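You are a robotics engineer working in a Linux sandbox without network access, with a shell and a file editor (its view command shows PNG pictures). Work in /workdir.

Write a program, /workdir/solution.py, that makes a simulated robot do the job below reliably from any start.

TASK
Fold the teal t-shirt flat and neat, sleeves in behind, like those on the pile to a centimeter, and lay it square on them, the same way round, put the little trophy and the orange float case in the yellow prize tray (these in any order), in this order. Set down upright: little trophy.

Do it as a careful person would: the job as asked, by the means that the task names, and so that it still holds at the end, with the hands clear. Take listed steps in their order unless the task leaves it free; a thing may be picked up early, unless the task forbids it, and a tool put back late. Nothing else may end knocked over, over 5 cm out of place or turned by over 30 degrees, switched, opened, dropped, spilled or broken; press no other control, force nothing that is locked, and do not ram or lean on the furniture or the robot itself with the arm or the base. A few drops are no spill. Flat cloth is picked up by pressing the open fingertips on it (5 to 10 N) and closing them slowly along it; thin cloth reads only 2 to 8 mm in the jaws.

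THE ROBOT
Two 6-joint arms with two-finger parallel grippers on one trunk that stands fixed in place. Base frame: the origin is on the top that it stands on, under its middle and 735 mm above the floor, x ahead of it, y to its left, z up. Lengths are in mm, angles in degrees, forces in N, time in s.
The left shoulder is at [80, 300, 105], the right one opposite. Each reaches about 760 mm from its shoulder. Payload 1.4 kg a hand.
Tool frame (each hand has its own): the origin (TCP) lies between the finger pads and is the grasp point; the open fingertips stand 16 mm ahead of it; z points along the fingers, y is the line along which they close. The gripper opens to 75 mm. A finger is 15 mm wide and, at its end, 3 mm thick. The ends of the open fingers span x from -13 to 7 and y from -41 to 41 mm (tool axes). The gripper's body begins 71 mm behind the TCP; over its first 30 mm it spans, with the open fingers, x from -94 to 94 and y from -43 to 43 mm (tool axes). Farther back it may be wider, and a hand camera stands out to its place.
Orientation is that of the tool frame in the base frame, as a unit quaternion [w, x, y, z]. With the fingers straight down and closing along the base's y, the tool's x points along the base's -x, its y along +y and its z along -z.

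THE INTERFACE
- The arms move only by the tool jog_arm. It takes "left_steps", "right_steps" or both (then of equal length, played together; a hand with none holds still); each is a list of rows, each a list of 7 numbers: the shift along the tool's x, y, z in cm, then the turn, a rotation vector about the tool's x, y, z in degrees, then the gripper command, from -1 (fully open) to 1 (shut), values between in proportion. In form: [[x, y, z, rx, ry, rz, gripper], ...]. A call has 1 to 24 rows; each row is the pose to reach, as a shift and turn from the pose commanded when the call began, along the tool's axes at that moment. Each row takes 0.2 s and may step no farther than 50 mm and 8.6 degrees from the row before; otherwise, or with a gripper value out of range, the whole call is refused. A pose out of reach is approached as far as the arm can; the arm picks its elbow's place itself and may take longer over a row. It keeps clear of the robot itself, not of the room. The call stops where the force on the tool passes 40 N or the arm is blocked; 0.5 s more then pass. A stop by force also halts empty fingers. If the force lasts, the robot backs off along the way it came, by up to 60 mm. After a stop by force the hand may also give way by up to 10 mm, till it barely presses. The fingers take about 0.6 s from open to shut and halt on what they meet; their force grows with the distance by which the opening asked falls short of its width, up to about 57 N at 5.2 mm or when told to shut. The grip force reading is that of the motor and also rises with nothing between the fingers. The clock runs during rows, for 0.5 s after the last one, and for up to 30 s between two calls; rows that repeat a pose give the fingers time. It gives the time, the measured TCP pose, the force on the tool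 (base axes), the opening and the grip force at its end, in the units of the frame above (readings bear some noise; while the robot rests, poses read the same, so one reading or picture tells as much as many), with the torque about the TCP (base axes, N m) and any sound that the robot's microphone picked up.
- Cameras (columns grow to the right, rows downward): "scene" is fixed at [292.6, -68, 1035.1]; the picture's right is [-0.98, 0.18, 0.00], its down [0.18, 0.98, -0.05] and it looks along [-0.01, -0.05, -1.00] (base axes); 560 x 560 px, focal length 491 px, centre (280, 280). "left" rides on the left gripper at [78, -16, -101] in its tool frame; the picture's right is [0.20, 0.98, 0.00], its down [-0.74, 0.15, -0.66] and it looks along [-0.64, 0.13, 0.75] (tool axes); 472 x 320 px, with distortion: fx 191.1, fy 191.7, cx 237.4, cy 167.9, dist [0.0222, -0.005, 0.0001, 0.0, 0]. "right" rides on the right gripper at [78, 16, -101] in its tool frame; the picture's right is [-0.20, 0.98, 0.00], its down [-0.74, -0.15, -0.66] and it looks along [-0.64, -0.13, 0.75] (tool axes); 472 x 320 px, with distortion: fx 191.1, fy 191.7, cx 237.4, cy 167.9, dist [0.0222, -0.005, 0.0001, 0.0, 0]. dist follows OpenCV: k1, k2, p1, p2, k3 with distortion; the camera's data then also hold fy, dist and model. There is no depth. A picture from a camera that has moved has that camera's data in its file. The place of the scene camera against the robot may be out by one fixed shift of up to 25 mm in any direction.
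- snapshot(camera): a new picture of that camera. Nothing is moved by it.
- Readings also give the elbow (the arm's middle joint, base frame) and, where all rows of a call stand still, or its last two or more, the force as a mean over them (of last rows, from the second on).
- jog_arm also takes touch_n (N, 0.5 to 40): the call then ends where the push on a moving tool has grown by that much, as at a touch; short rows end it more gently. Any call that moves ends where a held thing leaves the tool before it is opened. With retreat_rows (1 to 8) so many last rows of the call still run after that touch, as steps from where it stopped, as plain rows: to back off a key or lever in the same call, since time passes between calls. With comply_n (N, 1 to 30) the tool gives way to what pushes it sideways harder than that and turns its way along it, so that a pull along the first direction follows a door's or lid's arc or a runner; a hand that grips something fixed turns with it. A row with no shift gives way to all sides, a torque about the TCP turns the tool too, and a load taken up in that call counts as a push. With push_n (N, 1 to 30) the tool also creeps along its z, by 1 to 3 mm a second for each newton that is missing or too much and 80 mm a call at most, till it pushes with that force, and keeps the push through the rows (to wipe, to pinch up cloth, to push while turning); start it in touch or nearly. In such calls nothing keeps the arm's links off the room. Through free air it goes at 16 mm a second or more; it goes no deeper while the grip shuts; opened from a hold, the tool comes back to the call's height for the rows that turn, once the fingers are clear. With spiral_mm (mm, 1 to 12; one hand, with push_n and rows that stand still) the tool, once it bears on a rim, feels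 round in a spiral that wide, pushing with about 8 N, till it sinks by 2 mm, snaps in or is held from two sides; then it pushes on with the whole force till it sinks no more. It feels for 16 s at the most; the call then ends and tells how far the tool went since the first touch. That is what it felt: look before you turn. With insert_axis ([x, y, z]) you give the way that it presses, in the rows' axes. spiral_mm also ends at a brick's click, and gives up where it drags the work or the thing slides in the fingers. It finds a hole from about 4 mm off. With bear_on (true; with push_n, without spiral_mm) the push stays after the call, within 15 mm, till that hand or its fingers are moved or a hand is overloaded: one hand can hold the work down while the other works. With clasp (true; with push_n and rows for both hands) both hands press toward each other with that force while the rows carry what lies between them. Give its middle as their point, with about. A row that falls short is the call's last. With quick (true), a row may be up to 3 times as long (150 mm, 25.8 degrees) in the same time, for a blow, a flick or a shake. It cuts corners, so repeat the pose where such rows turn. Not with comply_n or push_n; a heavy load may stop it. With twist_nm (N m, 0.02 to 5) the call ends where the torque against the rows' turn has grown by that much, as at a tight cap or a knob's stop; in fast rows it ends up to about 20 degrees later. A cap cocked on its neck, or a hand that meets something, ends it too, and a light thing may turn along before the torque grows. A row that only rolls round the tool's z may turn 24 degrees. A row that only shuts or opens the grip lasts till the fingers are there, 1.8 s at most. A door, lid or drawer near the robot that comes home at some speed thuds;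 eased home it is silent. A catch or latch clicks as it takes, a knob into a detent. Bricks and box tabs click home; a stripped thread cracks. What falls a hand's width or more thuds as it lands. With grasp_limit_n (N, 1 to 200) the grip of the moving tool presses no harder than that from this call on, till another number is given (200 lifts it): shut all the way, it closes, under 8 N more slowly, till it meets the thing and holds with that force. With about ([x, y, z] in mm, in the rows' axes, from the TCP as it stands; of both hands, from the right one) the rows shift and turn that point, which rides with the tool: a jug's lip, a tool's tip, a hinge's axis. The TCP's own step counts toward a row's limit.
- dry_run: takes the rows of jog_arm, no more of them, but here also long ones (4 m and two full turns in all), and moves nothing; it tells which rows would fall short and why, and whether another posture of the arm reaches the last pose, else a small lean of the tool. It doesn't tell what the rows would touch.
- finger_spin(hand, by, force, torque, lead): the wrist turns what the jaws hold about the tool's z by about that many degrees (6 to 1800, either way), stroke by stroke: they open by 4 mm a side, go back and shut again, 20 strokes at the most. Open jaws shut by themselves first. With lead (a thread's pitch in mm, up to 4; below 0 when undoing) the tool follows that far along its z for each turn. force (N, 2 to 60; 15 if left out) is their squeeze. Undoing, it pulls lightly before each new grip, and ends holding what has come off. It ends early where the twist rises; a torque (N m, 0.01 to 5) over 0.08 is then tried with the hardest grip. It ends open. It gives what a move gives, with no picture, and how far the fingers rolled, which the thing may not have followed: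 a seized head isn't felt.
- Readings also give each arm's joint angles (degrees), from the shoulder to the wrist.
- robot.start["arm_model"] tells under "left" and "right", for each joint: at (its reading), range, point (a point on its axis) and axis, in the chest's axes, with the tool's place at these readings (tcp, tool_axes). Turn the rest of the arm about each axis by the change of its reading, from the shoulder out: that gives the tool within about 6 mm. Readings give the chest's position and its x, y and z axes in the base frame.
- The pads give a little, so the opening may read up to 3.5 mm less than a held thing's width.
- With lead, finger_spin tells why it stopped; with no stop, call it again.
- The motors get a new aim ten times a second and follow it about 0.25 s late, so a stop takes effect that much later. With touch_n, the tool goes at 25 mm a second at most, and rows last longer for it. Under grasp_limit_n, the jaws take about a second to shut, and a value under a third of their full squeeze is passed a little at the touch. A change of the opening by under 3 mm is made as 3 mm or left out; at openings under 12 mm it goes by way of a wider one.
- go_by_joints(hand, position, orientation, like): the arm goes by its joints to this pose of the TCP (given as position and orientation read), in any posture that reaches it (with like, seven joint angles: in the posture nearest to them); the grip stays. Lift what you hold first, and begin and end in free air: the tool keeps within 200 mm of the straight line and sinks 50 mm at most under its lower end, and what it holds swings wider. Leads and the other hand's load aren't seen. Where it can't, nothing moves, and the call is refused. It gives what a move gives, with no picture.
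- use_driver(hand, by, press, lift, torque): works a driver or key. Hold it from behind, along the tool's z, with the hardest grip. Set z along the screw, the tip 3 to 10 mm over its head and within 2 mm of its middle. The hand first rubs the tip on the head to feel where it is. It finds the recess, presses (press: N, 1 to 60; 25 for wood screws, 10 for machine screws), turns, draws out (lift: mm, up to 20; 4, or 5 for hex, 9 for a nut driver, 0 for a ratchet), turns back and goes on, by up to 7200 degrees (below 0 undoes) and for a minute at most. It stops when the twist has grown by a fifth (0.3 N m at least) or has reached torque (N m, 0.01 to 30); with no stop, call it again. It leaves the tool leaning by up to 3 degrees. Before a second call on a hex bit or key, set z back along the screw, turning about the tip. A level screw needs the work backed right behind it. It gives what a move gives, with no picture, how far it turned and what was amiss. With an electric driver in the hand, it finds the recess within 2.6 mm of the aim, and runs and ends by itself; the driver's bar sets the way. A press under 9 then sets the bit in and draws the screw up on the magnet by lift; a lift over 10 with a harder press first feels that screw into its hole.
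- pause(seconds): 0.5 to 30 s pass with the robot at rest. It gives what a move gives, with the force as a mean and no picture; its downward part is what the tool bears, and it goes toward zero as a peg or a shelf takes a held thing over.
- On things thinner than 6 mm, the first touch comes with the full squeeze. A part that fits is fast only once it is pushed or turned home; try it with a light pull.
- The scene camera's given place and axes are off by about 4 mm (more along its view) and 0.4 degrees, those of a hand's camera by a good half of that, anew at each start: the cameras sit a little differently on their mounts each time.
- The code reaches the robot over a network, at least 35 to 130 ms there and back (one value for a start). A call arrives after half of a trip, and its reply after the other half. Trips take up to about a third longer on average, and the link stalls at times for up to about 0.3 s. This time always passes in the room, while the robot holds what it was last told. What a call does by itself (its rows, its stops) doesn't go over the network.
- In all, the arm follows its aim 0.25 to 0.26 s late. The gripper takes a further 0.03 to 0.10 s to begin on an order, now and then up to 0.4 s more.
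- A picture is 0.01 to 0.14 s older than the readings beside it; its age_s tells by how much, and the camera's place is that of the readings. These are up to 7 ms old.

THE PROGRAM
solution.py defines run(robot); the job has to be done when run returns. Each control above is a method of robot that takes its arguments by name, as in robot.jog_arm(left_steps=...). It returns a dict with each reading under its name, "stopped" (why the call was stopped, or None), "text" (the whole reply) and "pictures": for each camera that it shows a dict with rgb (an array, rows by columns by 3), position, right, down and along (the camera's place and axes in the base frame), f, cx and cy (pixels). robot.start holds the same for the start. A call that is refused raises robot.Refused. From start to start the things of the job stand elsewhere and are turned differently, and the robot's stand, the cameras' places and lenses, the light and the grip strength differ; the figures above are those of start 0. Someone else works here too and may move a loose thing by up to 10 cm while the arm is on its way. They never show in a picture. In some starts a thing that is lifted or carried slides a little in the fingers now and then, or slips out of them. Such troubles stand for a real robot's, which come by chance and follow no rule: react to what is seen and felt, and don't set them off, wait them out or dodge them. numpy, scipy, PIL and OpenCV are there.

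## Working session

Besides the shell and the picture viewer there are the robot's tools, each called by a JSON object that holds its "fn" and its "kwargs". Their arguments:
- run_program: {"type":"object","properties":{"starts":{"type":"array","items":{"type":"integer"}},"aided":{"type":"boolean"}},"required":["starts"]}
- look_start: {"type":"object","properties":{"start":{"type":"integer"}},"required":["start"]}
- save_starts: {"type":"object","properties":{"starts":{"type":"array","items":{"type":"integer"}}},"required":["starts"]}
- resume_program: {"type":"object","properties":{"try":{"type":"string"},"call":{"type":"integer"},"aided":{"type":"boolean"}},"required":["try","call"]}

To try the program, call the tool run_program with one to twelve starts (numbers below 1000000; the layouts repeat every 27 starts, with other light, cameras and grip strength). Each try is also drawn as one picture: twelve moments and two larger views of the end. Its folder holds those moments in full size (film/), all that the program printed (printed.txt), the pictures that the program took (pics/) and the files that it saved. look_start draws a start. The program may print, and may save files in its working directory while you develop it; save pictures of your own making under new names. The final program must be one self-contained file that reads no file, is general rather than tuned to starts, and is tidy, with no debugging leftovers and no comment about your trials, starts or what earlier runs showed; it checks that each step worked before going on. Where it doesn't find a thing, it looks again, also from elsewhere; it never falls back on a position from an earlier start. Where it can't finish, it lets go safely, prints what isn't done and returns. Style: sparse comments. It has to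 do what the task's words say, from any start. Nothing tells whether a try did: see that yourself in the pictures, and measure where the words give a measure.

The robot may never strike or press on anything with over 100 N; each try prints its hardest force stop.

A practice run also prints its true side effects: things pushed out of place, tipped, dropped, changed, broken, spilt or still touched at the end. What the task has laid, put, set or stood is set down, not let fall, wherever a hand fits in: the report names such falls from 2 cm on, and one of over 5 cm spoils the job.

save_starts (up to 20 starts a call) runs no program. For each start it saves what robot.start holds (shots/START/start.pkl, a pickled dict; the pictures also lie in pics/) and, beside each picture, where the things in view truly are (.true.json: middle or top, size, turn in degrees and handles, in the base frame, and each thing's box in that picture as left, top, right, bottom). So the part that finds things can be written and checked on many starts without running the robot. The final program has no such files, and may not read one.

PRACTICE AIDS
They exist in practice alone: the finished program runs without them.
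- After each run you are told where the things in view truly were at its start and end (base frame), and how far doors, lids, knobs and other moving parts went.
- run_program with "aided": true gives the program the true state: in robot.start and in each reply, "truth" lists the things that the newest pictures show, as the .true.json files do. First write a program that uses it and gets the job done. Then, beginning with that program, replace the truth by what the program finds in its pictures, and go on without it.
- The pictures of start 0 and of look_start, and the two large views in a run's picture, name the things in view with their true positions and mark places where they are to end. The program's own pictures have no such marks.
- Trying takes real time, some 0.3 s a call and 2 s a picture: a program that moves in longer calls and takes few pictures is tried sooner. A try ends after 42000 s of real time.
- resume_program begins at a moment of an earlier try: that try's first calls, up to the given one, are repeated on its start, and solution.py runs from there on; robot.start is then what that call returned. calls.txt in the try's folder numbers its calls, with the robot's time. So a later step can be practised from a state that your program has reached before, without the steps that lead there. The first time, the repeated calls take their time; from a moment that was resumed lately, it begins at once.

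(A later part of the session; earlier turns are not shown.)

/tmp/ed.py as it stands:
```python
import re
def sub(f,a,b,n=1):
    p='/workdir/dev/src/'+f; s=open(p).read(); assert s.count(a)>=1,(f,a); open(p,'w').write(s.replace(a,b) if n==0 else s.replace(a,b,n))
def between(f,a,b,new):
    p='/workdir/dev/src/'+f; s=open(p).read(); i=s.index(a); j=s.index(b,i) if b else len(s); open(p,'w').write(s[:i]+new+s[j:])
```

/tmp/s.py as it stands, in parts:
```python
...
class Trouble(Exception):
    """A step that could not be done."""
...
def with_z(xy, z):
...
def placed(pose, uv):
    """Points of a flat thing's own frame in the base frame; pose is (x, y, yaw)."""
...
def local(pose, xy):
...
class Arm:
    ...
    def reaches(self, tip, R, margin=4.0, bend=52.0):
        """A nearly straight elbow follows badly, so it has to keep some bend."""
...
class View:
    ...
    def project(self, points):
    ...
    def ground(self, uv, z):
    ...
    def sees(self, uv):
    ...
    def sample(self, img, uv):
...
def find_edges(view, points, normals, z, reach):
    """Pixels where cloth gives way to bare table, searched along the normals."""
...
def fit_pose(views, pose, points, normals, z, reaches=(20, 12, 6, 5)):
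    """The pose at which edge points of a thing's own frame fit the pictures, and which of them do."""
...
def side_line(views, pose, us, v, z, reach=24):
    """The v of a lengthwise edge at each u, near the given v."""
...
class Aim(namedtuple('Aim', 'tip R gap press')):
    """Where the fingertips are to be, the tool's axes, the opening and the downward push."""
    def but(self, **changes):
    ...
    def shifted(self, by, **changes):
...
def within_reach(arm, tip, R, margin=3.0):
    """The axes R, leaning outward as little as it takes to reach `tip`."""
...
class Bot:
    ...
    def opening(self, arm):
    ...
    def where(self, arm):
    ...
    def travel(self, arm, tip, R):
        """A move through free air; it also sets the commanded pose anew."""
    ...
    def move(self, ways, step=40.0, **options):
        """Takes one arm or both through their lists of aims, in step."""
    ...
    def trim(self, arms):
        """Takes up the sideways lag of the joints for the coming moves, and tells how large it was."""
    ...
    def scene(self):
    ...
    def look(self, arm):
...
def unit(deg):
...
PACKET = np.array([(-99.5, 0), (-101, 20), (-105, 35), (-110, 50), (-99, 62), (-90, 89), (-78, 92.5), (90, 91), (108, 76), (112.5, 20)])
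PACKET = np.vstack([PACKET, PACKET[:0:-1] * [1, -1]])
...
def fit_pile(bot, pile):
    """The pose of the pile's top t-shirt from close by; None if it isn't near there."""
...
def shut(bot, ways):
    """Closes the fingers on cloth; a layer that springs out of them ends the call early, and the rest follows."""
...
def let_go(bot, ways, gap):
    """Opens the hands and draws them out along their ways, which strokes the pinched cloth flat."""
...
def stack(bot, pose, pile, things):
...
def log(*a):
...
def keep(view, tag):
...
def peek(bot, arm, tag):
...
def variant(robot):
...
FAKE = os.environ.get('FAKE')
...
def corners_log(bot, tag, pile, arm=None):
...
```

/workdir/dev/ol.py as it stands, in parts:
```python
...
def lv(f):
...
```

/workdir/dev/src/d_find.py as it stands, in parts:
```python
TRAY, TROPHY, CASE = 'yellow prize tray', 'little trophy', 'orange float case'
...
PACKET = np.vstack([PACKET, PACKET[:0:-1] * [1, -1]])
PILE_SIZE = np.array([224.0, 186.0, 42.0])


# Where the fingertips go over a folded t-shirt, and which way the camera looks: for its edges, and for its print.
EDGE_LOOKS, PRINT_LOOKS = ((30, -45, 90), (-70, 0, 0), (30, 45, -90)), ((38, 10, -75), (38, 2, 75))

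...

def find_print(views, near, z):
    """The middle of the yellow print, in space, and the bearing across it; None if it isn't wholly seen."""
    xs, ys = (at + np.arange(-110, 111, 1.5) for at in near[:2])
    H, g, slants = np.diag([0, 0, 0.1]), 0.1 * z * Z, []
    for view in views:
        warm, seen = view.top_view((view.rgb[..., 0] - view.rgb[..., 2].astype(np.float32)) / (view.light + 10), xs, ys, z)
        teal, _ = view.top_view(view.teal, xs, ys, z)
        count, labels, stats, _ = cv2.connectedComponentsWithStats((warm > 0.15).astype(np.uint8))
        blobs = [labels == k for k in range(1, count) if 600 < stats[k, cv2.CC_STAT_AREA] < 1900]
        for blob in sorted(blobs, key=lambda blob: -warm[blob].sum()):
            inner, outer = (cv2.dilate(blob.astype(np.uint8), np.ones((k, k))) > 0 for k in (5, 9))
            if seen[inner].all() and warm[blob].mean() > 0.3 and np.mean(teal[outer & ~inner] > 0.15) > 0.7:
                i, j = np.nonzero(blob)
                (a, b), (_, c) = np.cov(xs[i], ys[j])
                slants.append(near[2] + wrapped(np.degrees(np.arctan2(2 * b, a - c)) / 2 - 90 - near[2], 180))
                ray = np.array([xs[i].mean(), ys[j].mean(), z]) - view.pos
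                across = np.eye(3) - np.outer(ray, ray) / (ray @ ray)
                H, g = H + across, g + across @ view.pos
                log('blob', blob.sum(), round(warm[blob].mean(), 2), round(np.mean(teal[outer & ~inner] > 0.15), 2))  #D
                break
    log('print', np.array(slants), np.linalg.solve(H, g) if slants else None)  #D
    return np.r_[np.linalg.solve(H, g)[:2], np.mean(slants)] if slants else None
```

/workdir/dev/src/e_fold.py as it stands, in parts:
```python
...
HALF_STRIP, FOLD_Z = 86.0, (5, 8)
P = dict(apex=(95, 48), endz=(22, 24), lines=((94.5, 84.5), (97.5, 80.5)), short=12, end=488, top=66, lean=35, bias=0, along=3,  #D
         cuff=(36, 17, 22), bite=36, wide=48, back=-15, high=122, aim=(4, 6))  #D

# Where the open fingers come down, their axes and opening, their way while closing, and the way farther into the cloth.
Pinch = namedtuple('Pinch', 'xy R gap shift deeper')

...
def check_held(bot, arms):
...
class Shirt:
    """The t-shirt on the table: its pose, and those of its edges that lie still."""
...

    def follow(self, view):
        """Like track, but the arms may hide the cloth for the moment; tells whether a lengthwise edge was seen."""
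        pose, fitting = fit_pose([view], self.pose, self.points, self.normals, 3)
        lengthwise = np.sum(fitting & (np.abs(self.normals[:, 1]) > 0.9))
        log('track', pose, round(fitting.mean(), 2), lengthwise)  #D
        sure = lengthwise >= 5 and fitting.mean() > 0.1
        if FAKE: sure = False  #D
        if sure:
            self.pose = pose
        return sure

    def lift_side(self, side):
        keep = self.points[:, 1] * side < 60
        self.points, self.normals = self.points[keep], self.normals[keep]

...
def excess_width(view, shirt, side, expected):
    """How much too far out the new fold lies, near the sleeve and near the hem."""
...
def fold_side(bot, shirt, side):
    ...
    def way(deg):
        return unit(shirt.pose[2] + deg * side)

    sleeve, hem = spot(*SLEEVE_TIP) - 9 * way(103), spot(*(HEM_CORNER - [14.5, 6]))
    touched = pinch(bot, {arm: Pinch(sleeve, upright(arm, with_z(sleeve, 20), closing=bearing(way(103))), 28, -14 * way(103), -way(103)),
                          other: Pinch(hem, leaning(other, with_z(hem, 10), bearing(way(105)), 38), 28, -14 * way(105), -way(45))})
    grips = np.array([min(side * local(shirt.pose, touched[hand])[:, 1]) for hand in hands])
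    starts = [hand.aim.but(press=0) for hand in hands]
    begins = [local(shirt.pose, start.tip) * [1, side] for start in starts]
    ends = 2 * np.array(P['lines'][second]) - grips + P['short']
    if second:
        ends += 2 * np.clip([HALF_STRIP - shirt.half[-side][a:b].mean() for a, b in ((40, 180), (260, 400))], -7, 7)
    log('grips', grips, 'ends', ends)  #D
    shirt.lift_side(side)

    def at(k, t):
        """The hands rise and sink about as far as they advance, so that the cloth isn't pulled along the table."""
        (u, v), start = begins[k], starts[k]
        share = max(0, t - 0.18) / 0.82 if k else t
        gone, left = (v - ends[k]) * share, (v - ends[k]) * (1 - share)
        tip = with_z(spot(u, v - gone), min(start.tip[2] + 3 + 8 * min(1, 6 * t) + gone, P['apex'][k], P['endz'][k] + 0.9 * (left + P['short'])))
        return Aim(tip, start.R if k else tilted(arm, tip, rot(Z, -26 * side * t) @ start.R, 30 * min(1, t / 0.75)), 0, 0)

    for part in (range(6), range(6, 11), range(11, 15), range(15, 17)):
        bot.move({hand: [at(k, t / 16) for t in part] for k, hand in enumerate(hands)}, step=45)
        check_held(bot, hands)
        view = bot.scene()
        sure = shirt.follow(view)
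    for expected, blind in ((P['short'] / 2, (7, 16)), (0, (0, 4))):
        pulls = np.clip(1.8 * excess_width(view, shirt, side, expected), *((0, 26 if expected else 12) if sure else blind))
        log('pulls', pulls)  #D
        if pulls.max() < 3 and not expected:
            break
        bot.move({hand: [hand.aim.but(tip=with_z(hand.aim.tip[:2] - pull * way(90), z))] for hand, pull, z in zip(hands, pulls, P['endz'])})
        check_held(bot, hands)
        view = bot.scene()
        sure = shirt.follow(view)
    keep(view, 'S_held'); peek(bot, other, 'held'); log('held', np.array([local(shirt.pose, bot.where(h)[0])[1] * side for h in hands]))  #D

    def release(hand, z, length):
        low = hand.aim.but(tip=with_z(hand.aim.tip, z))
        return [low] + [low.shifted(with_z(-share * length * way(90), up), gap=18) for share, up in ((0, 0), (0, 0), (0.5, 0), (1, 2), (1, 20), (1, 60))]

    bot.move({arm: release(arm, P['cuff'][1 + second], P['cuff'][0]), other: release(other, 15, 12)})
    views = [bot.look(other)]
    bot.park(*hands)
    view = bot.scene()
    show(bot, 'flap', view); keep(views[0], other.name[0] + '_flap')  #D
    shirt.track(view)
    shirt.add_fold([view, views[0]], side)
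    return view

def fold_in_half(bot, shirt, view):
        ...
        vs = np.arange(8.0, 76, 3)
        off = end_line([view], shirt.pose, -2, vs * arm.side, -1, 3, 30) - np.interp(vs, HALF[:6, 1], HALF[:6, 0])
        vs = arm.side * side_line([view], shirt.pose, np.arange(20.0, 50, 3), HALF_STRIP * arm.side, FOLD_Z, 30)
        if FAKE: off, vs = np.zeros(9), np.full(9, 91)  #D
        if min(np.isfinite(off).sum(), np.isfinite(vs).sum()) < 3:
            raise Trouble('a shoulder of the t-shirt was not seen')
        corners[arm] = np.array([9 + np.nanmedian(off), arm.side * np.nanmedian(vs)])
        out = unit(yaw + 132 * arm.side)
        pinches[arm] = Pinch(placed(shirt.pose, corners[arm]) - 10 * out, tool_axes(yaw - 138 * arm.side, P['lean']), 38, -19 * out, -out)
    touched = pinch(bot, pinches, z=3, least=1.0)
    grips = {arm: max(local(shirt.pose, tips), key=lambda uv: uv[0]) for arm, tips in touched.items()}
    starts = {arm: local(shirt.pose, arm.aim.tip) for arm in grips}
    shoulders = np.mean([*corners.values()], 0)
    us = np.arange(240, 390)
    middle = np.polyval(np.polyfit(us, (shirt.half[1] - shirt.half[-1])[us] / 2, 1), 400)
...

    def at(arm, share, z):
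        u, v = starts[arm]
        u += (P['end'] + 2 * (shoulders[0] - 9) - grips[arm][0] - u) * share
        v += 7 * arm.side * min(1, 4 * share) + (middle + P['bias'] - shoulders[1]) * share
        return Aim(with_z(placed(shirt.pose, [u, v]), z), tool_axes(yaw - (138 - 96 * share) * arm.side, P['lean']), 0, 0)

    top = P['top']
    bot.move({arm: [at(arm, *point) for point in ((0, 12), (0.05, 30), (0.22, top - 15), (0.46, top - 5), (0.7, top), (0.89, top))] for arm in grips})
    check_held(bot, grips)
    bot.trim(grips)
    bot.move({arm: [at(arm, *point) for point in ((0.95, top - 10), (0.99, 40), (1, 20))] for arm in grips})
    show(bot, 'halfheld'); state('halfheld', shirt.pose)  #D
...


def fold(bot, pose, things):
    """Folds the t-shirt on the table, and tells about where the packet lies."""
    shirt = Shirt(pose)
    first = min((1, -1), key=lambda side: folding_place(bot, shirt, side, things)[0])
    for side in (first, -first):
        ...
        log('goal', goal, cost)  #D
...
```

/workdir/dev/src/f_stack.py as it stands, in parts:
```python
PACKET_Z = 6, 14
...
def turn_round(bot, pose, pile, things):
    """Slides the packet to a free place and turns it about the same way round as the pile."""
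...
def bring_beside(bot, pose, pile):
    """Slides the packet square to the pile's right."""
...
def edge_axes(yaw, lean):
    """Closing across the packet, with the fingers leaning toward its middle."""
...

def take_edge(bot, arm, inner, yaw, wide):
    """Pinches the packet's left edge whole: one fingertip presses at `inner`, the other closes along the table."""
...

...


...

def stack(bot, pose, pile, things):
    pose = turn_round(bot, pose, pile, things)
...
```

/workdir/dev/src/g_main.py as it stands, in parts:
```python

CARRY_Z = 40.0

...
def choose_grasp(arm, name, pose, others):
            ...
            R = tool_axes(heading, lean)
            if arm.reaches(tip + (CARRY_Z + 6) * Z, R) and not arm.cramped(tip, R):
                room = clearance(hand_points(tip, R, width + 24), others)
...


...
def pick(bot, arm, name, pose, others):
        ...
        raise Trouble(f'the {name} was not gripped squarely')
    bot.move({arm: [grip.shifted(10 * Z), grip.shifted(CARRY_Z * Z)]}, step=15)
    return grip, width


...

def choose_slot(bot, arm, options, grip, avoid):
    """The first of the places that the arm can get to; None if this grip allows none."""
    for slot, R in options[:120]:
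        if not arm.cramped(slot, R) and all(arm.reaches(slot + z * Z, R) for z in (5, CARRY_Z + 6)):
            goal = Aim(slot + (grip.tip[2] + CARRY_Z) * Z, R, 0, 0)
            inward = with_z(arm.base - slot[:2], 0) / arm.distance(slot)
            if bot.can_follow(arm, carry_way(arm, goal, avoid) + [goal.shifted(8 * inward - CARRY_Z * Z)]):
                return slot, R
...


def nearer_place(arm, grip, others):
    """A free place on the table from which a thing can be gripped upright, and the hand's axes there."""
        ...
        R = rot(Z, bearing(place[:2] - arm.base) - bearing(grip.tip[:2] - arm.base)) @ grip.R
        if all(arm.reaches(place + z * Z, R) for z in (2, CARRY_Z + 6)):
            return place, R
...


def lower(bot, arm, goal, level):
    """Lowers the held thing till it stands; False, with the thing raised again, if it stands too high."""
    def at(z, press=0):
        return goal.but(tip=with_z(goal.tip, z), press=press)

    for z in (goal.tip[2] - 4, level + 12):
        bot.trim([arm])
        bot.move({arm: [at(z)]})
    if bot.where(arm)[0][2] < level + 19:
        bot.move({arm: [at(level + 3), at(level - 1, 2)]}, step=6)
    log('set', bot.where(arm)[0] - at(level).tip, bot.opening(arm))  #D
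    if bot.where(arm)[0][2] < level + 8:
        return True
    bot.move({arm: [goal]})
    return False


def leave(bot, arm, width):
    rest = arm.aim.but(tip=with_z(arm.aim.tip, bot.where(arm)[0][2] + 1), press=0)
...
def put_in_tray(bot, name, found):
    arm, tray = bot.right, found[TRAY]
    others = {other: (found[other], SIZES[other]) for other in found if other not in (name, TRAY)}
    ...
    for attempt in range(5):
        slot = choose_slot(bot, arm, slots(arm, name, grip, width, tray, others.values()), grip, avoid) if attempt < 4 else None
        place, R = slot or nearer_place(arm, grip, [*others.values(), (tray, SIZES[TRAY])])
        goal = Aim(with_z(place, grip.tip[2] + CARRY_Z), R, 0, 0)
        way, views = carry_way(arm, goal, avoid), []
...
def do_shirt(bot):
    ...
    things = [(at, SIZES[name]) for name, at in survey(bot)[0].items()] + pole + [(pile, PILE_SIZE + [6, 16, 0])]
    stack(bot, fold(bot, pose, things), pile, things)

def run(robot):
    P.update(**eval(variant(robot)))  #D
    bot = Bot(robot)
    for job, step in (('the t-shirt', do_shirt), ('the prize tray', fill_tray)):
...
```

```bash
cd /workdir; cp -r dev/src dev/src_052; cat > /tmp/e54.py <<'E'
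exec(open('/tmp/ed.py').read())
# ---- fold
f='e_fold.py'
between(f,"P = dict(apex","\n# Where the open fingers come down","""# For the sleeve and the hem of a side: the heights of their way and of its end, and where the first and the second side is bent.
FLAP_TOP, FLAP_END, FLAP_LINES = (95, 48), (22, 24), np.array([(94.5, 84.5), (97.5, 80.5)])
# A side is first laid this much short, and then drawn in by what the picture shows.
SHORT = 12
""")
between(f,"    def follow(self, view):","    def lift_side",'''    def follow(self, view):
        """Like track, but the arms may hide the cloth for the moment; tells whether enough of it was seen."""
        pose, fitting = fit_pose([view], self.pose, self.points, self.normals, 3)
        across = np.sum(self.normals[fitting, 1] ** 2)
        log('track', pose, round(fitting.mean(), 2), round(across, 1))  #D
        sure = across >= 4.5 and fitting.mean() > 0.09 + 0.006 * np.linalg.norm(pose[:2] - self.pose[:2])
        if FAKE: sure = False  #D
        if sure:
            self.pose = pose
        return sure

''')
sub(f,"2 * np.array(P['lines'][second]) - grips + P['short']","2 * FLAP_LINES[int(second)] - grips + SHORT")
sub(f,"P['apex'][k], P['endz'][k] + 0.9 * (left + P['short'])","FLAP_TOP[k], FLAP_END[k] + 0.9 * (left + SHORT)")
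between(f,"    for part in (range(6), range(6, 11)","    keep(view, 'S_held')",'''    def draw(ways, step=45):
        bot.move(dict(zip(hands, ways)), step=step)
        check_held(bot, hands)
        view = bot.scene()
        return view, shirt.follow(view)

    for attempt in range(3):
        for part in (range(6), range(6, 11), range(11, 15), range(15, 17)):
            view, sure = draw([[at(k, t / 16) for t in part] for k in (0, 1)])
        if attempt == 2 or not sure or excess_width(view, shirt, side, SHORT / 2)[1] > -3.5:
            break
        # A fold that is too narrow already has a pleat in it, which opening it out again takes away.
        log('REDO'); keep(view, 'S_pleat'); peek(bot, other, 'pleat')  #D
        draw([[at(k, t / 16) for t in range(14, -1, -1)] + [at(k, 0).shifted(with_z(12 * way(90), 0)), at(k, 0)] for k in (0, 1)])
    for expected, most, blind in ((SHORT / 2, 26, 11), (0, 12, 3)):
        pulls = np.clip(1.8 * excess_width(view, shirt, side, expected), 0, most) if sure else np.full(2, blind)
        log('pulls', pulls)  #D
        if pulls.max() < 3 and not expected:
            break
        view, sure = draw([[hand.aim.but(tip=with_z(hand.aim.tip[:2] - pull * way(90), z))] for hand, pull, z in zip(hands, pulls, FLAP_END)])
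''')
sub(f,"def draw(ways, step=45):\n        bot.move(dict(zip(hands, ways)), step=step)","def draw(ways):\n        bot.move(dict(zip(hands, ways)), step=45)")
sub(f,"release(arm, P['cuff'][1 + second], P['cuff'][0])","release(arm, 22 if second else 17, 36)")
sub(f,"P['lean']","35",0)
sub(f,"P['end']","488")
sub(f,"middle + P['bias'] - ","middle - ")
sub(f,"    top = P['top']\n","")
sub(f,"(0.22, top - 15), (0.46, top - 5), (0.7, top), (0.89, top)","(0.22, 51), (0.46, 61), (0.7, 66), (0.89, 66)")
sub(f,"(0.95, top - 10)","(0.95, 56)")
sub(f,"    shirt = Shirt(pose)\n    first","    first")
sub(f,"def fold(bot, pose, things):","def fold(bot, shirt, things):")
# ---- find
f='d_find.py'
between(f,"\n\ndef find_print",None,"")
sub(f,"which way the camera looks: for its edges, and for its print.\nEDGE_LOOKS, PRINT_LOOKS = ((30, -45, 90), (-70, 0, 0), (30, 45, -90)), ((38, 10, -75), (38, 2, 75))",
 "which way the camera looks: on the table, and on top of the pile.\nEDGE_LOOKS, TOP_LOOKS = ((30, -45, 90), (-70, 0, 0), (30, 45, -90)), ((-60, 0, 0), (0, 30, 90), (0, -30, -90))")
sub(f,"PILE_SIZE = np.array([224.0, 186.0, 42.0])\n\n\n","PILE_SIZE = np.array([224.0, 186.0, 42.0])\n")
# ---- tray
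f='g_main.py'
sub(f,"CARRY_Z = 40.0","# High enough to clear the tray's rim even after a slide in the fingers, and no higher.\nCARRY_Z = {TROPHY: 46.0, CASE: 60.0}")
sub(f,"arm.reaches(tip + (CARRY_Z + 6) * Z, R)","arm.reaches(tip + (CARRY_Z[name] + 6) * Z, R)")
sub(f,"grip.shifted(CARRY_Z * Z)]}, step=15)","grip.shifted(CARRY_Z[name] * Z)]}, step=15)")
sub(f,"def choose_slot(bot, arm, options, grip, avoid):","def choose_slot(bot, arm, options, grip, height, avoid):")
sub(f,"for z in (5, CARRY_Z + 6)):\n            goal = Aim(slot + (grip.tip[2] + CARRY_Z) * Z","for z in (5, height + 6)):\n            goal = Aim(slot + (grip.tip[2] + height) * Z")
sub(f,"8 * inward - CARRY_Z * Z","8 * inward - height * Z")
sub(f,"def nearer_place(arm, grip, others):","def nearer_place(arm, grip, height, others):")
sub(f,"for z in (2, CARRY_Z + 6)","for z in (2, height + 6)")
sub(f,"arm, tray = bot.right, found[TRAY]","arm, tray, height = bot.right, found[TRAY], CARRY_Z[name]")
sub(f,"others.values()), grip, avoid) if","others.values()), grip, height, avoid) if")
sub(f,"nearer_place(arm, grip, [*","nearer_place(arm, grip, height, [*")
sub(f,"grip.tip[2] + CARRY_Z), R","grip.tip[2] + height), R")
between(f,"def lower(","def leave(",'''def lower(bot, arm, goal, level):
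    """Lowers the held thing till it stands; False, with the thing raised again, if it stands too high."""
    for z in (level + 36, level + 24, level + 16, level + 8, level - 1):
        if z > level + 20:
            bot.trim([arm])
        bot.move({arm: [goal.but(tip=with_z(goal.tip, z), press=2 * (z < level))]}, step=8)
        if bot.where(arm)[0][2] > z + 4.5:
            break
    log('set', bot.where(arm)[0] - with_z(goal.tip, level), bot.opening(arm))  #D
    if bot.where(arm)[0][2] < level + 19:
        return True
    bot.move({arm: [goal]})
    return False


''')
sub(f,"    stack(bot, fold(bot, pose, things), pile, things)","    shirt = Shirt(pose)\n    stack(bot, shirt, fold(bot, shirt, things), pile, things)")
sub(f,"    P.update(**eval(variant(robot)))  #D\n","")
E
python3 /tmp/e54.py; grep -n "P\[" dev/src/*; python3 - <<'E'
import re,glob
for f in sorted(glob.glob('/workdir/runs/052_start*/log.txt')):
    s=open(f).read(); print(f[14:25], re.findall(r'CORN size.*',s), re.findall(r'edge gap \S+',s), [re.sub(' +',' ',x) for x in re.findall(r'\] fold (.*)',s)])
E
```

```text
dev/src/e_fold.py:199:        tip = with_z(spot(u, v - gone), min(start.tip[2] + 3 + 8 * min(1, 6 * t) + gone, FLAP_TOP[k], FLAP_END[k] + 0.9 * (left + SHORT)))
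dev/src/f_stack.py:103:    arm, along = bot.left, P['along']
dev/src/f_stack.py:109:        take_edge(bot, arm, placed(pose, [along, np.nanmedian(edge) - P['bite'] - deeper]), pose[2], P['wide'] + deeper)
dev/src/f_stack.py:117:    last += P['aim'][1]
dev/src/f_stack.py:118:    back, high = P['back'], P['high']
dev/src/f_stack.py:121:        bot.move({arm: [Aim(with_z(placed(pile, [along + P['aim'][0], v]), z), edge_axes(pile[2], lean), 0, 0) for v, z, lean in part]}, step=25)
052_start0/ ['CORN size [227.2 187.8]'] ['edge gap 5.3'] ['-1 [-90.9 -91.6 -91.3 -90.7 -89.9 -90.5 -90.3 -90. -90. -89.7 -87. -84.3]', '1 [87.2 88.3 88.5 86.8 87.5 88.4 90.1 90. 88.6 86.4 86.8 90.6]']
052_start11 ['CORN size [231.1 186.6]'] ['edge gap 6.9'] ['1 [96.9 96.5 94.9 92.9 91.6 92.6 92.4 91.6 91.5 91. 89.5 87.3]', '-1 [-79.3 -82.4 -84.2 -85.1 -86.5 -87. -86.8 -86.5 -86.3 -85.8 -84.5 -84. ]']
052_start12 ['CORN size [227.1 176.8]'] ['edge gap 4.5'] ['1 [87.9 86.7 86.6 86.3 86.7 88.2 89. 89.3 89.8 89.6 87.1 85.3]', '-1 [-82.5 -82.6 -82.6 -84. -83.1 -83.3 -80. -76.9 -74.7 -73.9 -72.3 -68. ]']
052_start14 ['CORN size [227.5 182.9]'] ['edge gap 5.9'] ['1 [91.1 90.7 90.3 89. 89. 90.2 90.7 90.2 89.5 89.3 86.6 87.1]', '-1 [-80.6 -80.3 -79.8 -84.4 -84.3 -86.9 -87.1 -88. -88.6 -88.7 -89.2 -88. ]']
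052_start16 ['CORN size [223.  181.1]'] ['edge gap 7.5'] ['1 [92.9 93.6 94. 92.8 91.4 92.3 91.9 91.2 89.8 87.8 83.8 78.3]', '-1 [-82.7 -84.8 -85.9 -85.9 -86.3 -85.8 -85.5 -85.5 -85.5 -85.5 -84.9 -83.4]']
052_start19 ['CORN size [229.7 182.7]'] ['edge gap 6.6'] ['-1 [-78.6 -78.9 -78.3 -77.5 -77. -76.8 -75.5 -74.7 -73.4 -72. -70.4 -67.5]', '1 [ 95. 94.8 94.3 94.2 95. 98.2 99.2 101.4 102.8 103.4 101.4 101.3]']
052_start20 ['CORN size [233.4 178.4]'] ['edge gap 4.6'] ['-1 [-87.2 -86.9 -87.7 -86.8 -87.1 -88. -87.7 -87.3 -86.4 -85.7 -83.7 -80. ]', '1 [90.3 89. 88.2 85.8 83.5 81.7 79.8 77.5 78. 78.4 80.3 80.6]']
052_start22 ['CORN size [223.4 188.6]'] ['edge gap 7.2'] ['1 [92. 91.4 88.3 83.1 78.6 79.6 79.5 79.6 79.2 78.6 76.9 73.8]', '-1 [ -96.1 -96.8 -98.5 -99.6 -99.6 -100.4 -99.8 -99.2 -98.3 -97.1 -95.8 -92.7]']
052_start24 ['CORN size [227.7 184.3]'] ['edge gap 6.1'] ['1 [88. 87.2 87.1 86.2 85.2 85.7 86.3 86.4 85.9 84.9 82. 78. ]', '-1 [-89.7 -91. -91.1 -91.6 -91.2 -90.9 -89.8 -88.3 -87. -85.8 -84.1 -83.4]']
052_start6/ ['CORN size [231.8 183.2]'] ['edge gap 6.0'] ['1 [91.1 91.9 91.2 89.8 89.1 89.3 89.7 88.9 88.3 86.8 85.2 83.5]', '-1 [-83.5 -85.7 -86.1 -85.3 -86.7 -88.4 -88.4 -88.2 -87.3 -86.7 -85.3 -83. ]']
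052_start7/ ['CORN size [232.8 182.6]'] ['edge gap 6.3'] ['1 [89.5 89.8 89.6 88.3 86.6 88.2 88.6 88.2 87.6 87.3 85.3 81.9]', '-1 [-81.5 -85.4 -87.7 -89. -89.2 -89.9 -89.8 -90.2 -90.3 -90.4 -89.3 -88.8]']
052_start9/ ['CORN size [228.6 182. ]'] ['edge gap 6.7'] ['-1 [-91.2 -92.3 -92. -91.4 -90.8 -90.8 -90.2 -89.1 -88.1 -87.6 -86.8 -85.3]', '1 [91.6 94.3 92.2 90.2 87.2 85.6 83. 80.3 76.4 72.8 74.1 74.9]']
```

```bash
cd /workdir; cat > /tmp/e55.py <<'E'
exec(open('/tmp/ed.py').read())
f='f_stack.py'
between(f,"def take_edge(","def stack(",'''def take_edge(bot, arm, inner, yaw, wide, step, press):
    """Pinches the packet's left edge whole: one fingertip presses at `inner`, the other closes along the table, `step` lower."""
    def at(gap, z, press=0):
        R = within_reach(arm, with_z(inner, 10), edge_axes(yaw, min(35, np.degrees(np.arcsin(step / max(gap, 15))))))
        half = R[:, 1] * np.sign(R[:2, 1] @ unit(yaw + 90)) * max(gap, 8) / 2
        return Aim(with_z(inner + half[:2], z + abs(half[2])), R, gap, press)

    bot.travel(arm, *at(wide, 90)[:2])
    for z in (55, 40):
        bot.move({arm: [at(wide, z)]})
        bot.trim([arm])
    bot.move({arm: [at(wide, 10), at(wide, 0, 3)]}, step=15)
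    z = min(0, bot.where(arm)[0][2] - at(wide, 0).tip[2])
    shut(bot, {arm: [at(gap, z, press) for gap in (*np.arange(wide, 26, -6), 25, 21, 17, 13.5, 10, 5, 0, 0)]})
    log('edge gap', bot.opening(arm), 'z', z, 'wide', wide, bot.where(arm)[0] - with_z(inner, 0))  #D


def holds_all(bot, arm, yaw):
    """Peels the gripped edge up a little, and looks whether a layer stays on the table."""
    grip = arm.aim.but(press=0)
    bot.move({arm: [grip.but(tip=with_z(grip.tip[:2] - v * unit(yaw + 90), z), R=edge_axes(yaw, 30)) for v, z in ((3, 20), (20, 45))]}, step=25)
    view, (tip, R) = bot.look(arm), bot.where(arm)
    toward = np.sign(R[:2, 0] @ unit(yaw))
    under = placed(np.r_[tip[:2], yaw], [(toward * u, v) for u in range(10, 36, 5) for v in range(0, 16, 5)])
    teal = np.mean(view.sample(view.teal, view.project(with_z(under, 3))) > 0.25)
    keep(view, 'l_peel'); log('peel', round(teal, 2), view.sees(view.project(with_z(under, 3))).mean(), view.project(with_z(under, 3))[[0, 3, -1, -4]].ravel())  #D
    if teal < 1.6:  #D
        return True  #D
    if teal < 0.6:
        return True
    bot.move({arm: [grip.shifted(14 * Z), grip.shifted(with_z(12 * unit(yaw + 90), 5))]}, step=25)
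    return False


def draw_onto_pile(bot, pose, views, pile, inset):
    """Takes the packet by its left edge, lifts that edge over the pile and draws the rest after it."""
    arm = bot.left
    edge = side_line(views, pose, np.arange(-28.0, 13, 4), 94, PACKET_Z)
    if FAKE: edge = np.full(9, 94)  #D
    if np.isfinite(edge).sum() < 3:
        raise Trouble('the left edge of the folded t-shirt was not seen')
    for deeper, step, press in ((0, 7, 6), (6, 10, 8), (10, 10, 8)):
        take_edge(bot, arm, placed(pose, [3, np.nanmedian(edge) - 36 - inset - deeper]), pose[2], 48 + inset + deeper, step, press)
        first, last = (local(frame, bot.where(arm)[0])[1] for frame in (pile, pose))
        if bot.opening(arm) > 2.5 and holds_all(bot, arm, pose[2]):
            break
        bot.move({arm: [arm.aim.shifted(z * Z, gap=44, press=0) for z in (3, 4, 70)]})
    else:
        raise Trouble('the folded t-shirt could not be gripped')
    last += 3
    for part in (((first + 15, 75, 0), (-130, 112, -15), (-30, 122, -15)), ((last - 45, 115, -10), (last - 15, 72, 5)), ((last, 56, 25),)):
        bot.move({arm: [Aim(with_z(placed(pile, [5, v]), z), edge_axes(pile[2], lean), 0, 0) for v, z, lean in part]}, step=25)
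        check_held(bot, [arm])
        bot.trim([arm])
        peek(bot, arm, 'over')  #D
    log('CORN hand', local(pile, bot.where(arm)[0]), last)  #D
    let_go(bot, {arm: 25 * unit(pile[2] + 90)}, 24)
    corners_log(bot, 'laid', pile)  #D


def silhouette(views, pose, points, normal, z):
    """How far an edge on top of the pile lies outside the points, from pictures that look over it from within."""
    at, out = placed(pose, points), np.tile(placed(np.r_[0, 0, pose[2]], normal), (len(points), 1))
    offsets = []
    for view in views:
        slant = ((at - view.pos[:2]) * out).sum(1) / (view.pos[2] - z)
        found, ok = find_edges(view, at, out, z, 30)
        offsets.append(((view.ground(found, z)[:, :2] - at) * out).sum(1)[ok & (slant > 0.12) & (slant < 0.7)])
    return np.concatenate(offsets)


def overhang(bot, pile):
    """How far the uppermost t-shirt's left, right, fold and collar edges lie beyond the pile's; NaN where one isn't seen."""
    views = packet_views(bot, pile, 70, TOP_LOOKS, gap=0)
    along, across = np.arange(-75.0, 91, 5), np.arange(-64.0, 65, 4)
    collar = np.column_stack([np.interp(np.abs(across), PACKET[:6, 1], PACKET[:6, 0]), across])
    edges = [([(u, 94 * side) for u in along], (0, side), 58) for side in (1, -1)] + [([(111, v) for v in across], (1, 0), 58), (collar, (-1, 0), 52)]
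    offsets = [silhouette(views, pile, *edge) for edge in edges]
    return np.array([np.median(off) if len(off) > 5 else np.nan for off in offsets])


''')
between(f,"def stack(",None,'''def stack(bot, shirt, pose, pile, things):
    pose = turn_round(bot, pose, pile, things)
    pile = fit_pile(bot, pile)
    if pile is None:
        raise Trouble('the pile of t-shirts is not where it was')
    pose, size, views = bring_beside(bot, pose, pile)
    log('CORN size', size); corners_log(bot, 'before', pile)  #D
    # Where the lower half is the narrower one, the fingers have to bite deeper to get it.
    width = shirt.half[1] + shirt.half[-1]
    draw_onto_pile(bot, pose, views, pile, np.clip(width[126] - width[374] - 4, 0, 10))
    beyond = overhang(bot, pile)
    log('CORN beyond', beyond); packet_views(bot, pile, 70, ((60, 0, 0),), gap=0)  #D
    if np.any(np.abs(size - [229, 186]) > 12):
        raise Trouble(f'it is folded to {size[0]:.0f} by {size[1]:.0f} mm, unlike those on the pile')
    if np.isnan(beyond).sum() > 1 or np.any(np.abs(beyond) > 15):
        raise Trouble('it was not seen to lie square on the pile')
''')
E
python3 /tmp/e55.py; python3 dev/build.py; python3 dev/fake.py 0 5 2>&1 | grep -E "calls|FAIL|Error|Not done|FAKE|peel|beyond|line " | head -20
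cat > /tmp/t.py <<'E'
import sys; sys.argv=sys.argv[:1]
exec(open('/workdir/dev/ol.py').read().split("if __name__")[0])
for s in (0,6,7,9,11,12,14,16,19,20,22,24):
    d=f'/workdir/runs/052_start{s}/'; fs=sorted(glob.glob(d+'v/*l_packet.png'),key=lambda f:int(os.path.basename(f).split('_')[0]))[-4:-1]
    views=[lv(f) for f in fs]
    pile=np.array(re.findall(r'\] pile \[(.*?)\]',open(d+'log.txt').read())[-1].split(),float)
    packet_views=lambda *a,**k:views
    print(s,np.round(overhang(None,pile)))
E
cat dev/vw.py | head -5; python3 /tmp/t.py; N=4 python3 dev/ol.py 052 0 6 7 9 11 12 14 16 19 20 22 24 | cut -c1-170
```

```text
[8] peel 0.21 1.0 [264.1 117.3 280.  124.3 291.6  94.7 273.6  87.7]
[9] CORN beyond [nan nan nan nan]
[9] FAILED Traceback (most recent call last):
  File "<string>", line 1650, in run
  File "<string>", line 1643, in do_shirt
  File "<string>", line 1392, in stack
[8] peel 0.25 1.0 [264.1 116.3 280.  123.3 291.8  93.4 273.7  86.4]
[9] CORN beyond [nan nan nan nan]
[9] FAILED Traceback (most recent call last):
  File "<string>", line 1650, in run
  File "<string>", line 1643, in do_shirt
  File "<string>", line 1392, in stack
FAKE near 47 (111, 'fore', 'l4') [491.  45.  87.] [175. 135.  91.]
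Not done, the t-shirt: it was not seen to lie square on the pile
0 calls 187 t 273
FAKE near 47 (111, 'l4', 'fore') [ 176. -136.   91.] [491. -45.  87.]
Not done, the t-shirt: it was not seen to lie square on the pile
5 calls 187 t 273
# vw.py x0,x1,y0,y1,res,z COLS files(v/*.png)  -> dev/o.png ; scene pictures are drawn from above
exec(open('/workdir/dev/lib.py').read())
def loadv(f):
    d=pickle.load(open(f[:-4]+'.pkl','rb'))
    v=View(dict(rgb=cv2.imread(f)[:,:,::-1].copy(),position=d['pos'],right=d['R'][:,0],down=d['R'][:,1],along=d['R'][:,2],f=d['f'][0],fy=d['f'][1],cx=d['c'][0]+.5,cy=d['c'][1]+.5,dist=d['k']))
0 [nan nan nan nan]
6 [nan nan nan nan]
7 [nan nan nan nan]
9 [nan nan nan nan]
11 [nan nan nan nan]
12 [nan nan nan nan]
14 [nan nan nan nan]
16 [nan nan nan nan]
19 [nan nan nan nan]
20 [nan nan nan nan]
22 [nan nan nan nan]
24 [nan nan nan nan]
  0 L  101/ 105 R  -90/-101 W  191 F  116 C -107 len  222 | yawL  -2.9 yawR  -4.7 yawF  -3.5 | before [ -10. -270.] -0.5 gap 5.3 centre [16. -3.] top 81.0
  6 L   99/ 104 R  -95/-101 W  194 F  125 C -110 len  235 | yawL   7.7 yawR   6.8 yawF   5.4 | before [  -6. -278.] -1.3 gap 6.0 centre [26. -0.] top 81.0
  7 L  102/ 103 R  -87/ -89 W  189 F  113 C -113 len  226 | yawL   1.9 yawR   1.6 yawF   0.6 | before [ -13. -271.] -0.1 gap 6.3 centre [19.  2.] top 76.0
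  9 L   93/ 100 R -106/-112 W  199 F  110 C  -99 len  209 | yawL   7.8 yawR  -4.2 yawF   6.1 | before [ -13. -271.] -3.2 gap 6.7 centre [ 31. -43.] top 82.0
 11 L  101/ 111 R  -92/ -95 W  192 F  114 C -113 len  227 | yawL  -2.5 yawR   1.5 yawF   0.9 | before [  -3. -271.] -1.2 gap 6.9 centre [15. -2.] top 79.0
 12 L   89/ 103 R -105/-113 W  193 F  117 C -101 len  218 | yawL   6.2 yawR   6.2 yawF  14.8 | before [  -1. -272.] 1.7 gap 4.5 centre [ 23. -28.] top 86.0
 14 L  101/ 108 R  -85/ -90 W  187 F  123 C -107 len  231 | yawL   6.5 yawR   4.8 yawF   8.3 | before [   1. -266.] 2.9 gap 5.9 centre [22.  3.] top 82.0
 16 L   89/  96 R  -95/ -97 W  184 F  113 C -103 len  216 | yawL  -1.7 yawR   0.7 yawF   2.7 | before [ -11. -272.] -3.9 gap 7.5 centre [16. -5.] top 78.0
 19 L   88/ 107 R  -96/-100 W  184 F  120 C -114 len  233 | yawL   2.9 yawR   1.9 yawF   2.3 | before [ -12. -279.] -2.2 gap 6.6 centre [19. -6.] top 74.0
 20 L   94/ 104 R  -87/ -93 W  181 F  nan C -115 len  nan | yawL   6.5 yawR   5.0 yawF   nan | before [  -7. -271.] -2.8 gap 4.6 centre [25.  2.] top 86.0
 22 L   98/  99 R -101/-109 W  198 F  121 C -100 len  221 | yawL   4.7 yawR   6.0 yawF   3.0 | before [  -5. -275.] -1.7 gap 7.2 centre [21. -5.] top 78.0
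 24 L   91/ 112 R  -98/ -99 W  189 F  115 C -111 len  226 | yawL  -3.8 yawR  -0.4 yawF  -3.3 | before [  -7. -274.] -0.5 gap 6.1 centre [14. -2.] top 76.0
numpy/lib/_nanfunctions_impl.py:1406: RuntimeWarning: All-NaN slice encountered
  return _nanquantile_unchecked(
```

```bash
cd /workdir; cat dev/lib.py | head -20; cat >> /tmp/t.py <<'E'
print(pile,[v.pos for v in views])
along=np.arange(-75.0, 91, 5)
pts=[(u,94) for u in along]
at, out = placed(pile, pts), np.tile(placed(np.r_[0, 0, pile[2]], (0,1)), (len(pts), 1))
for view in views:
    slant = ((at - view.pos[:2]) * out).sum(1) / (view.pos[2] - 58)
    found, ok = find_edges(view, at, out, 58, 30); print(ok.sum(), slant[[0,-1]], find_edges(view, at, out, 58, 26)[1].sum())
E
python3 /tmp/t.py | tail -5
```

```text
import pickle, json, glob, os, sys, time
for _f in sorted(glob.glob('/workdir/dev/src/*.py')): exec(open(_f).read())
np.set_printoptions(precision=1,suppress=True,linewidth=200)
def start(s): return pickle.load(open(f'/workdir/shots/{s}/start.pkl','rb'))
def things(s):
    th={}
    for c in ['scene','left','right']:
        for t in json.load(open(f'/workdir/shots/{s}/pics/000_{c}.true.json'))['things']:
            n=t['name']
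            if n.startswith('folded'): n='pile_top' if t['centre'][2]>20 else 'pile_low'
            th[n]=t
    return th
def true_pose(t):
    c=np.array(t['own_corners'])[:,:2]; n=np.array(t['neck'])[:2]
    u=(c[0]+c[1])/2-n; v=(c[3]-c[2])+(c[0]-c[1]); 
    d=u/np.linalg.norm(u)+2*np.array([v[1],-v[0]])/np.linalg.norm(v)
    yaw=np.degrees(np.arctan2(d[1],d[0]))
    m=(c.sum(0)+n)/5-rot([0,0,1],yaw)[:2,:2]@[(434*2+88*2)/5,0]
    return np.r_[m,yaw]
def loadpic(path):
24 [nan nan nan nan]
[  4.1 274.    0.5] [array([223.5, 363.9, 262. ]), array([373.8, 324.1, 265.3]), array([347.4, 428. , 264.9])]
0 [0. 0.] 0
0 [0.2 0.2] 0
0 [-0.3 -0.3] 0
```

```bash
cd /workdir; sed -i "s/re.findall(r'\\\\\] pile /re.findall(r'\\\\d\\\\] pile /" /tmp/t.py; grep -n findall /tmp/t.py; python3 /tmp/t.py | head -12
```

```text
6:    pile=np.array(re.findall(r'\d\] pile \[(.*?)\]',open(d+'log.txt').read())[-1].split(),float)
0 [nan nan nan nan]
6 [ 5.  0. 10. -6.]
7 [nan nan nan nan]
9 [nan nan nan nan]
11 [nan nan nan nan]
12 [nan nan nan nan]
14 [nan nan nan nan]
16 [  2.   0.   1. -11.]
19 [nan nan nan nan]
20 [nan nan nan nan]
22 [nan nan nan nan]
24 [nan nan nan nan]
```

```bash
cd /workdir; grep -E "\] pile " runs/052_start0/log.txt; sed -i "s/re.findall(r'.*\\\\\] pile .*',open/re.findall(r'\\\\] pile \\\\[([^\\\\]]*)\\\\] 0\\\\.',open/" /tmp/t.py; grep -n findall /tmp/t.py; python3 /tmp/t.py | head -12
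```

```text
[245] pile [414.9 431.7   5.8] 0.7638888888888888 true [414. 431.   7.]
[3376] STATE halfheld centre [373.8  -1. ] neck [490.1   7.6] top 39.0 corners [454.6  25.6 452.3 -18.3 409.2  47.  382.6 -40.3] pile [341.7 471.1   5.3] [341.5 464.1   2.3]
[3457] STATE half centre [372.8  -1. ] neck [488.1   8.6] top 39.0 corners [454.6  26.6 451.3 -17.3 407.2  48.  381.6 -40.3] pile [341.7 471.1   5.3] [341.5 464.1   2.3]
[3701] STATE packet centre [12.8  0.5] neck [-103.8   -3.4] top 35.0 corners [-70.7 -20.  -64.7  21.3 -26.2 -47.5   6.4  41.1] pile [-136.1 -240.  -198.1] [-133.2 -233.7 -201.1]
[4235] STATE packet centre [12.2 -1. ] neck [-104.8   -8.4] top 33.0 corners [-72.9 -23.1 -66.7  15.5 -24.  -50.2   2.3  37.9] pile [ 83.6 281.1   2.3] [ 83.  274.1  -0.7]
[4261] pile [414.6 432.9   5.7] 0.7430555555555556 true [414. 431.   7.]
[4480] STATE packet centre [11.4 -2.4] neck [-106.2   -9.2] top 33.0 corners [-73.5 -23.  -67.1  15.6 -25.3 -50.6   2.8  37.8] pile [  7.9 269.7   0.5] [  7.1 262.8  -2.5]
6:    pile=np.array(re.findall(r'\] pile \[([^\]]*)\] 0\.',open(d+'log.txt').read())[-1].split(),float)
0 [ 8. -3. -0. -3.]
6 [ 5.  0. 10. -6.]
7 [ 6. -5.  3. -2.]
9 [ -1.  12. -17.  -9.]
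11 [5. 0. 1. 1.]
12 [ -9.  12.  -8. -10.]
14 [ 5. -5.  5. -7.]
16 [  2.   0.   1. -11.]
19 [-1.  0.  6. -3.]
20 [-0. -3. nan -5.]
22 [ 5.  9.  5. -8.]
24 [ 3.  1.  1. -1.]
```

```bash
cd /workdir; python3 - <<'E'
exec(open('/tmp/ed.py').read())
sub('f_stack.py',"np.any(np.abs(beyond) > 15)","np.any(np.abs(beyond) > 11)")
E
python3 dev/build.py
```

```text
(no output)
```

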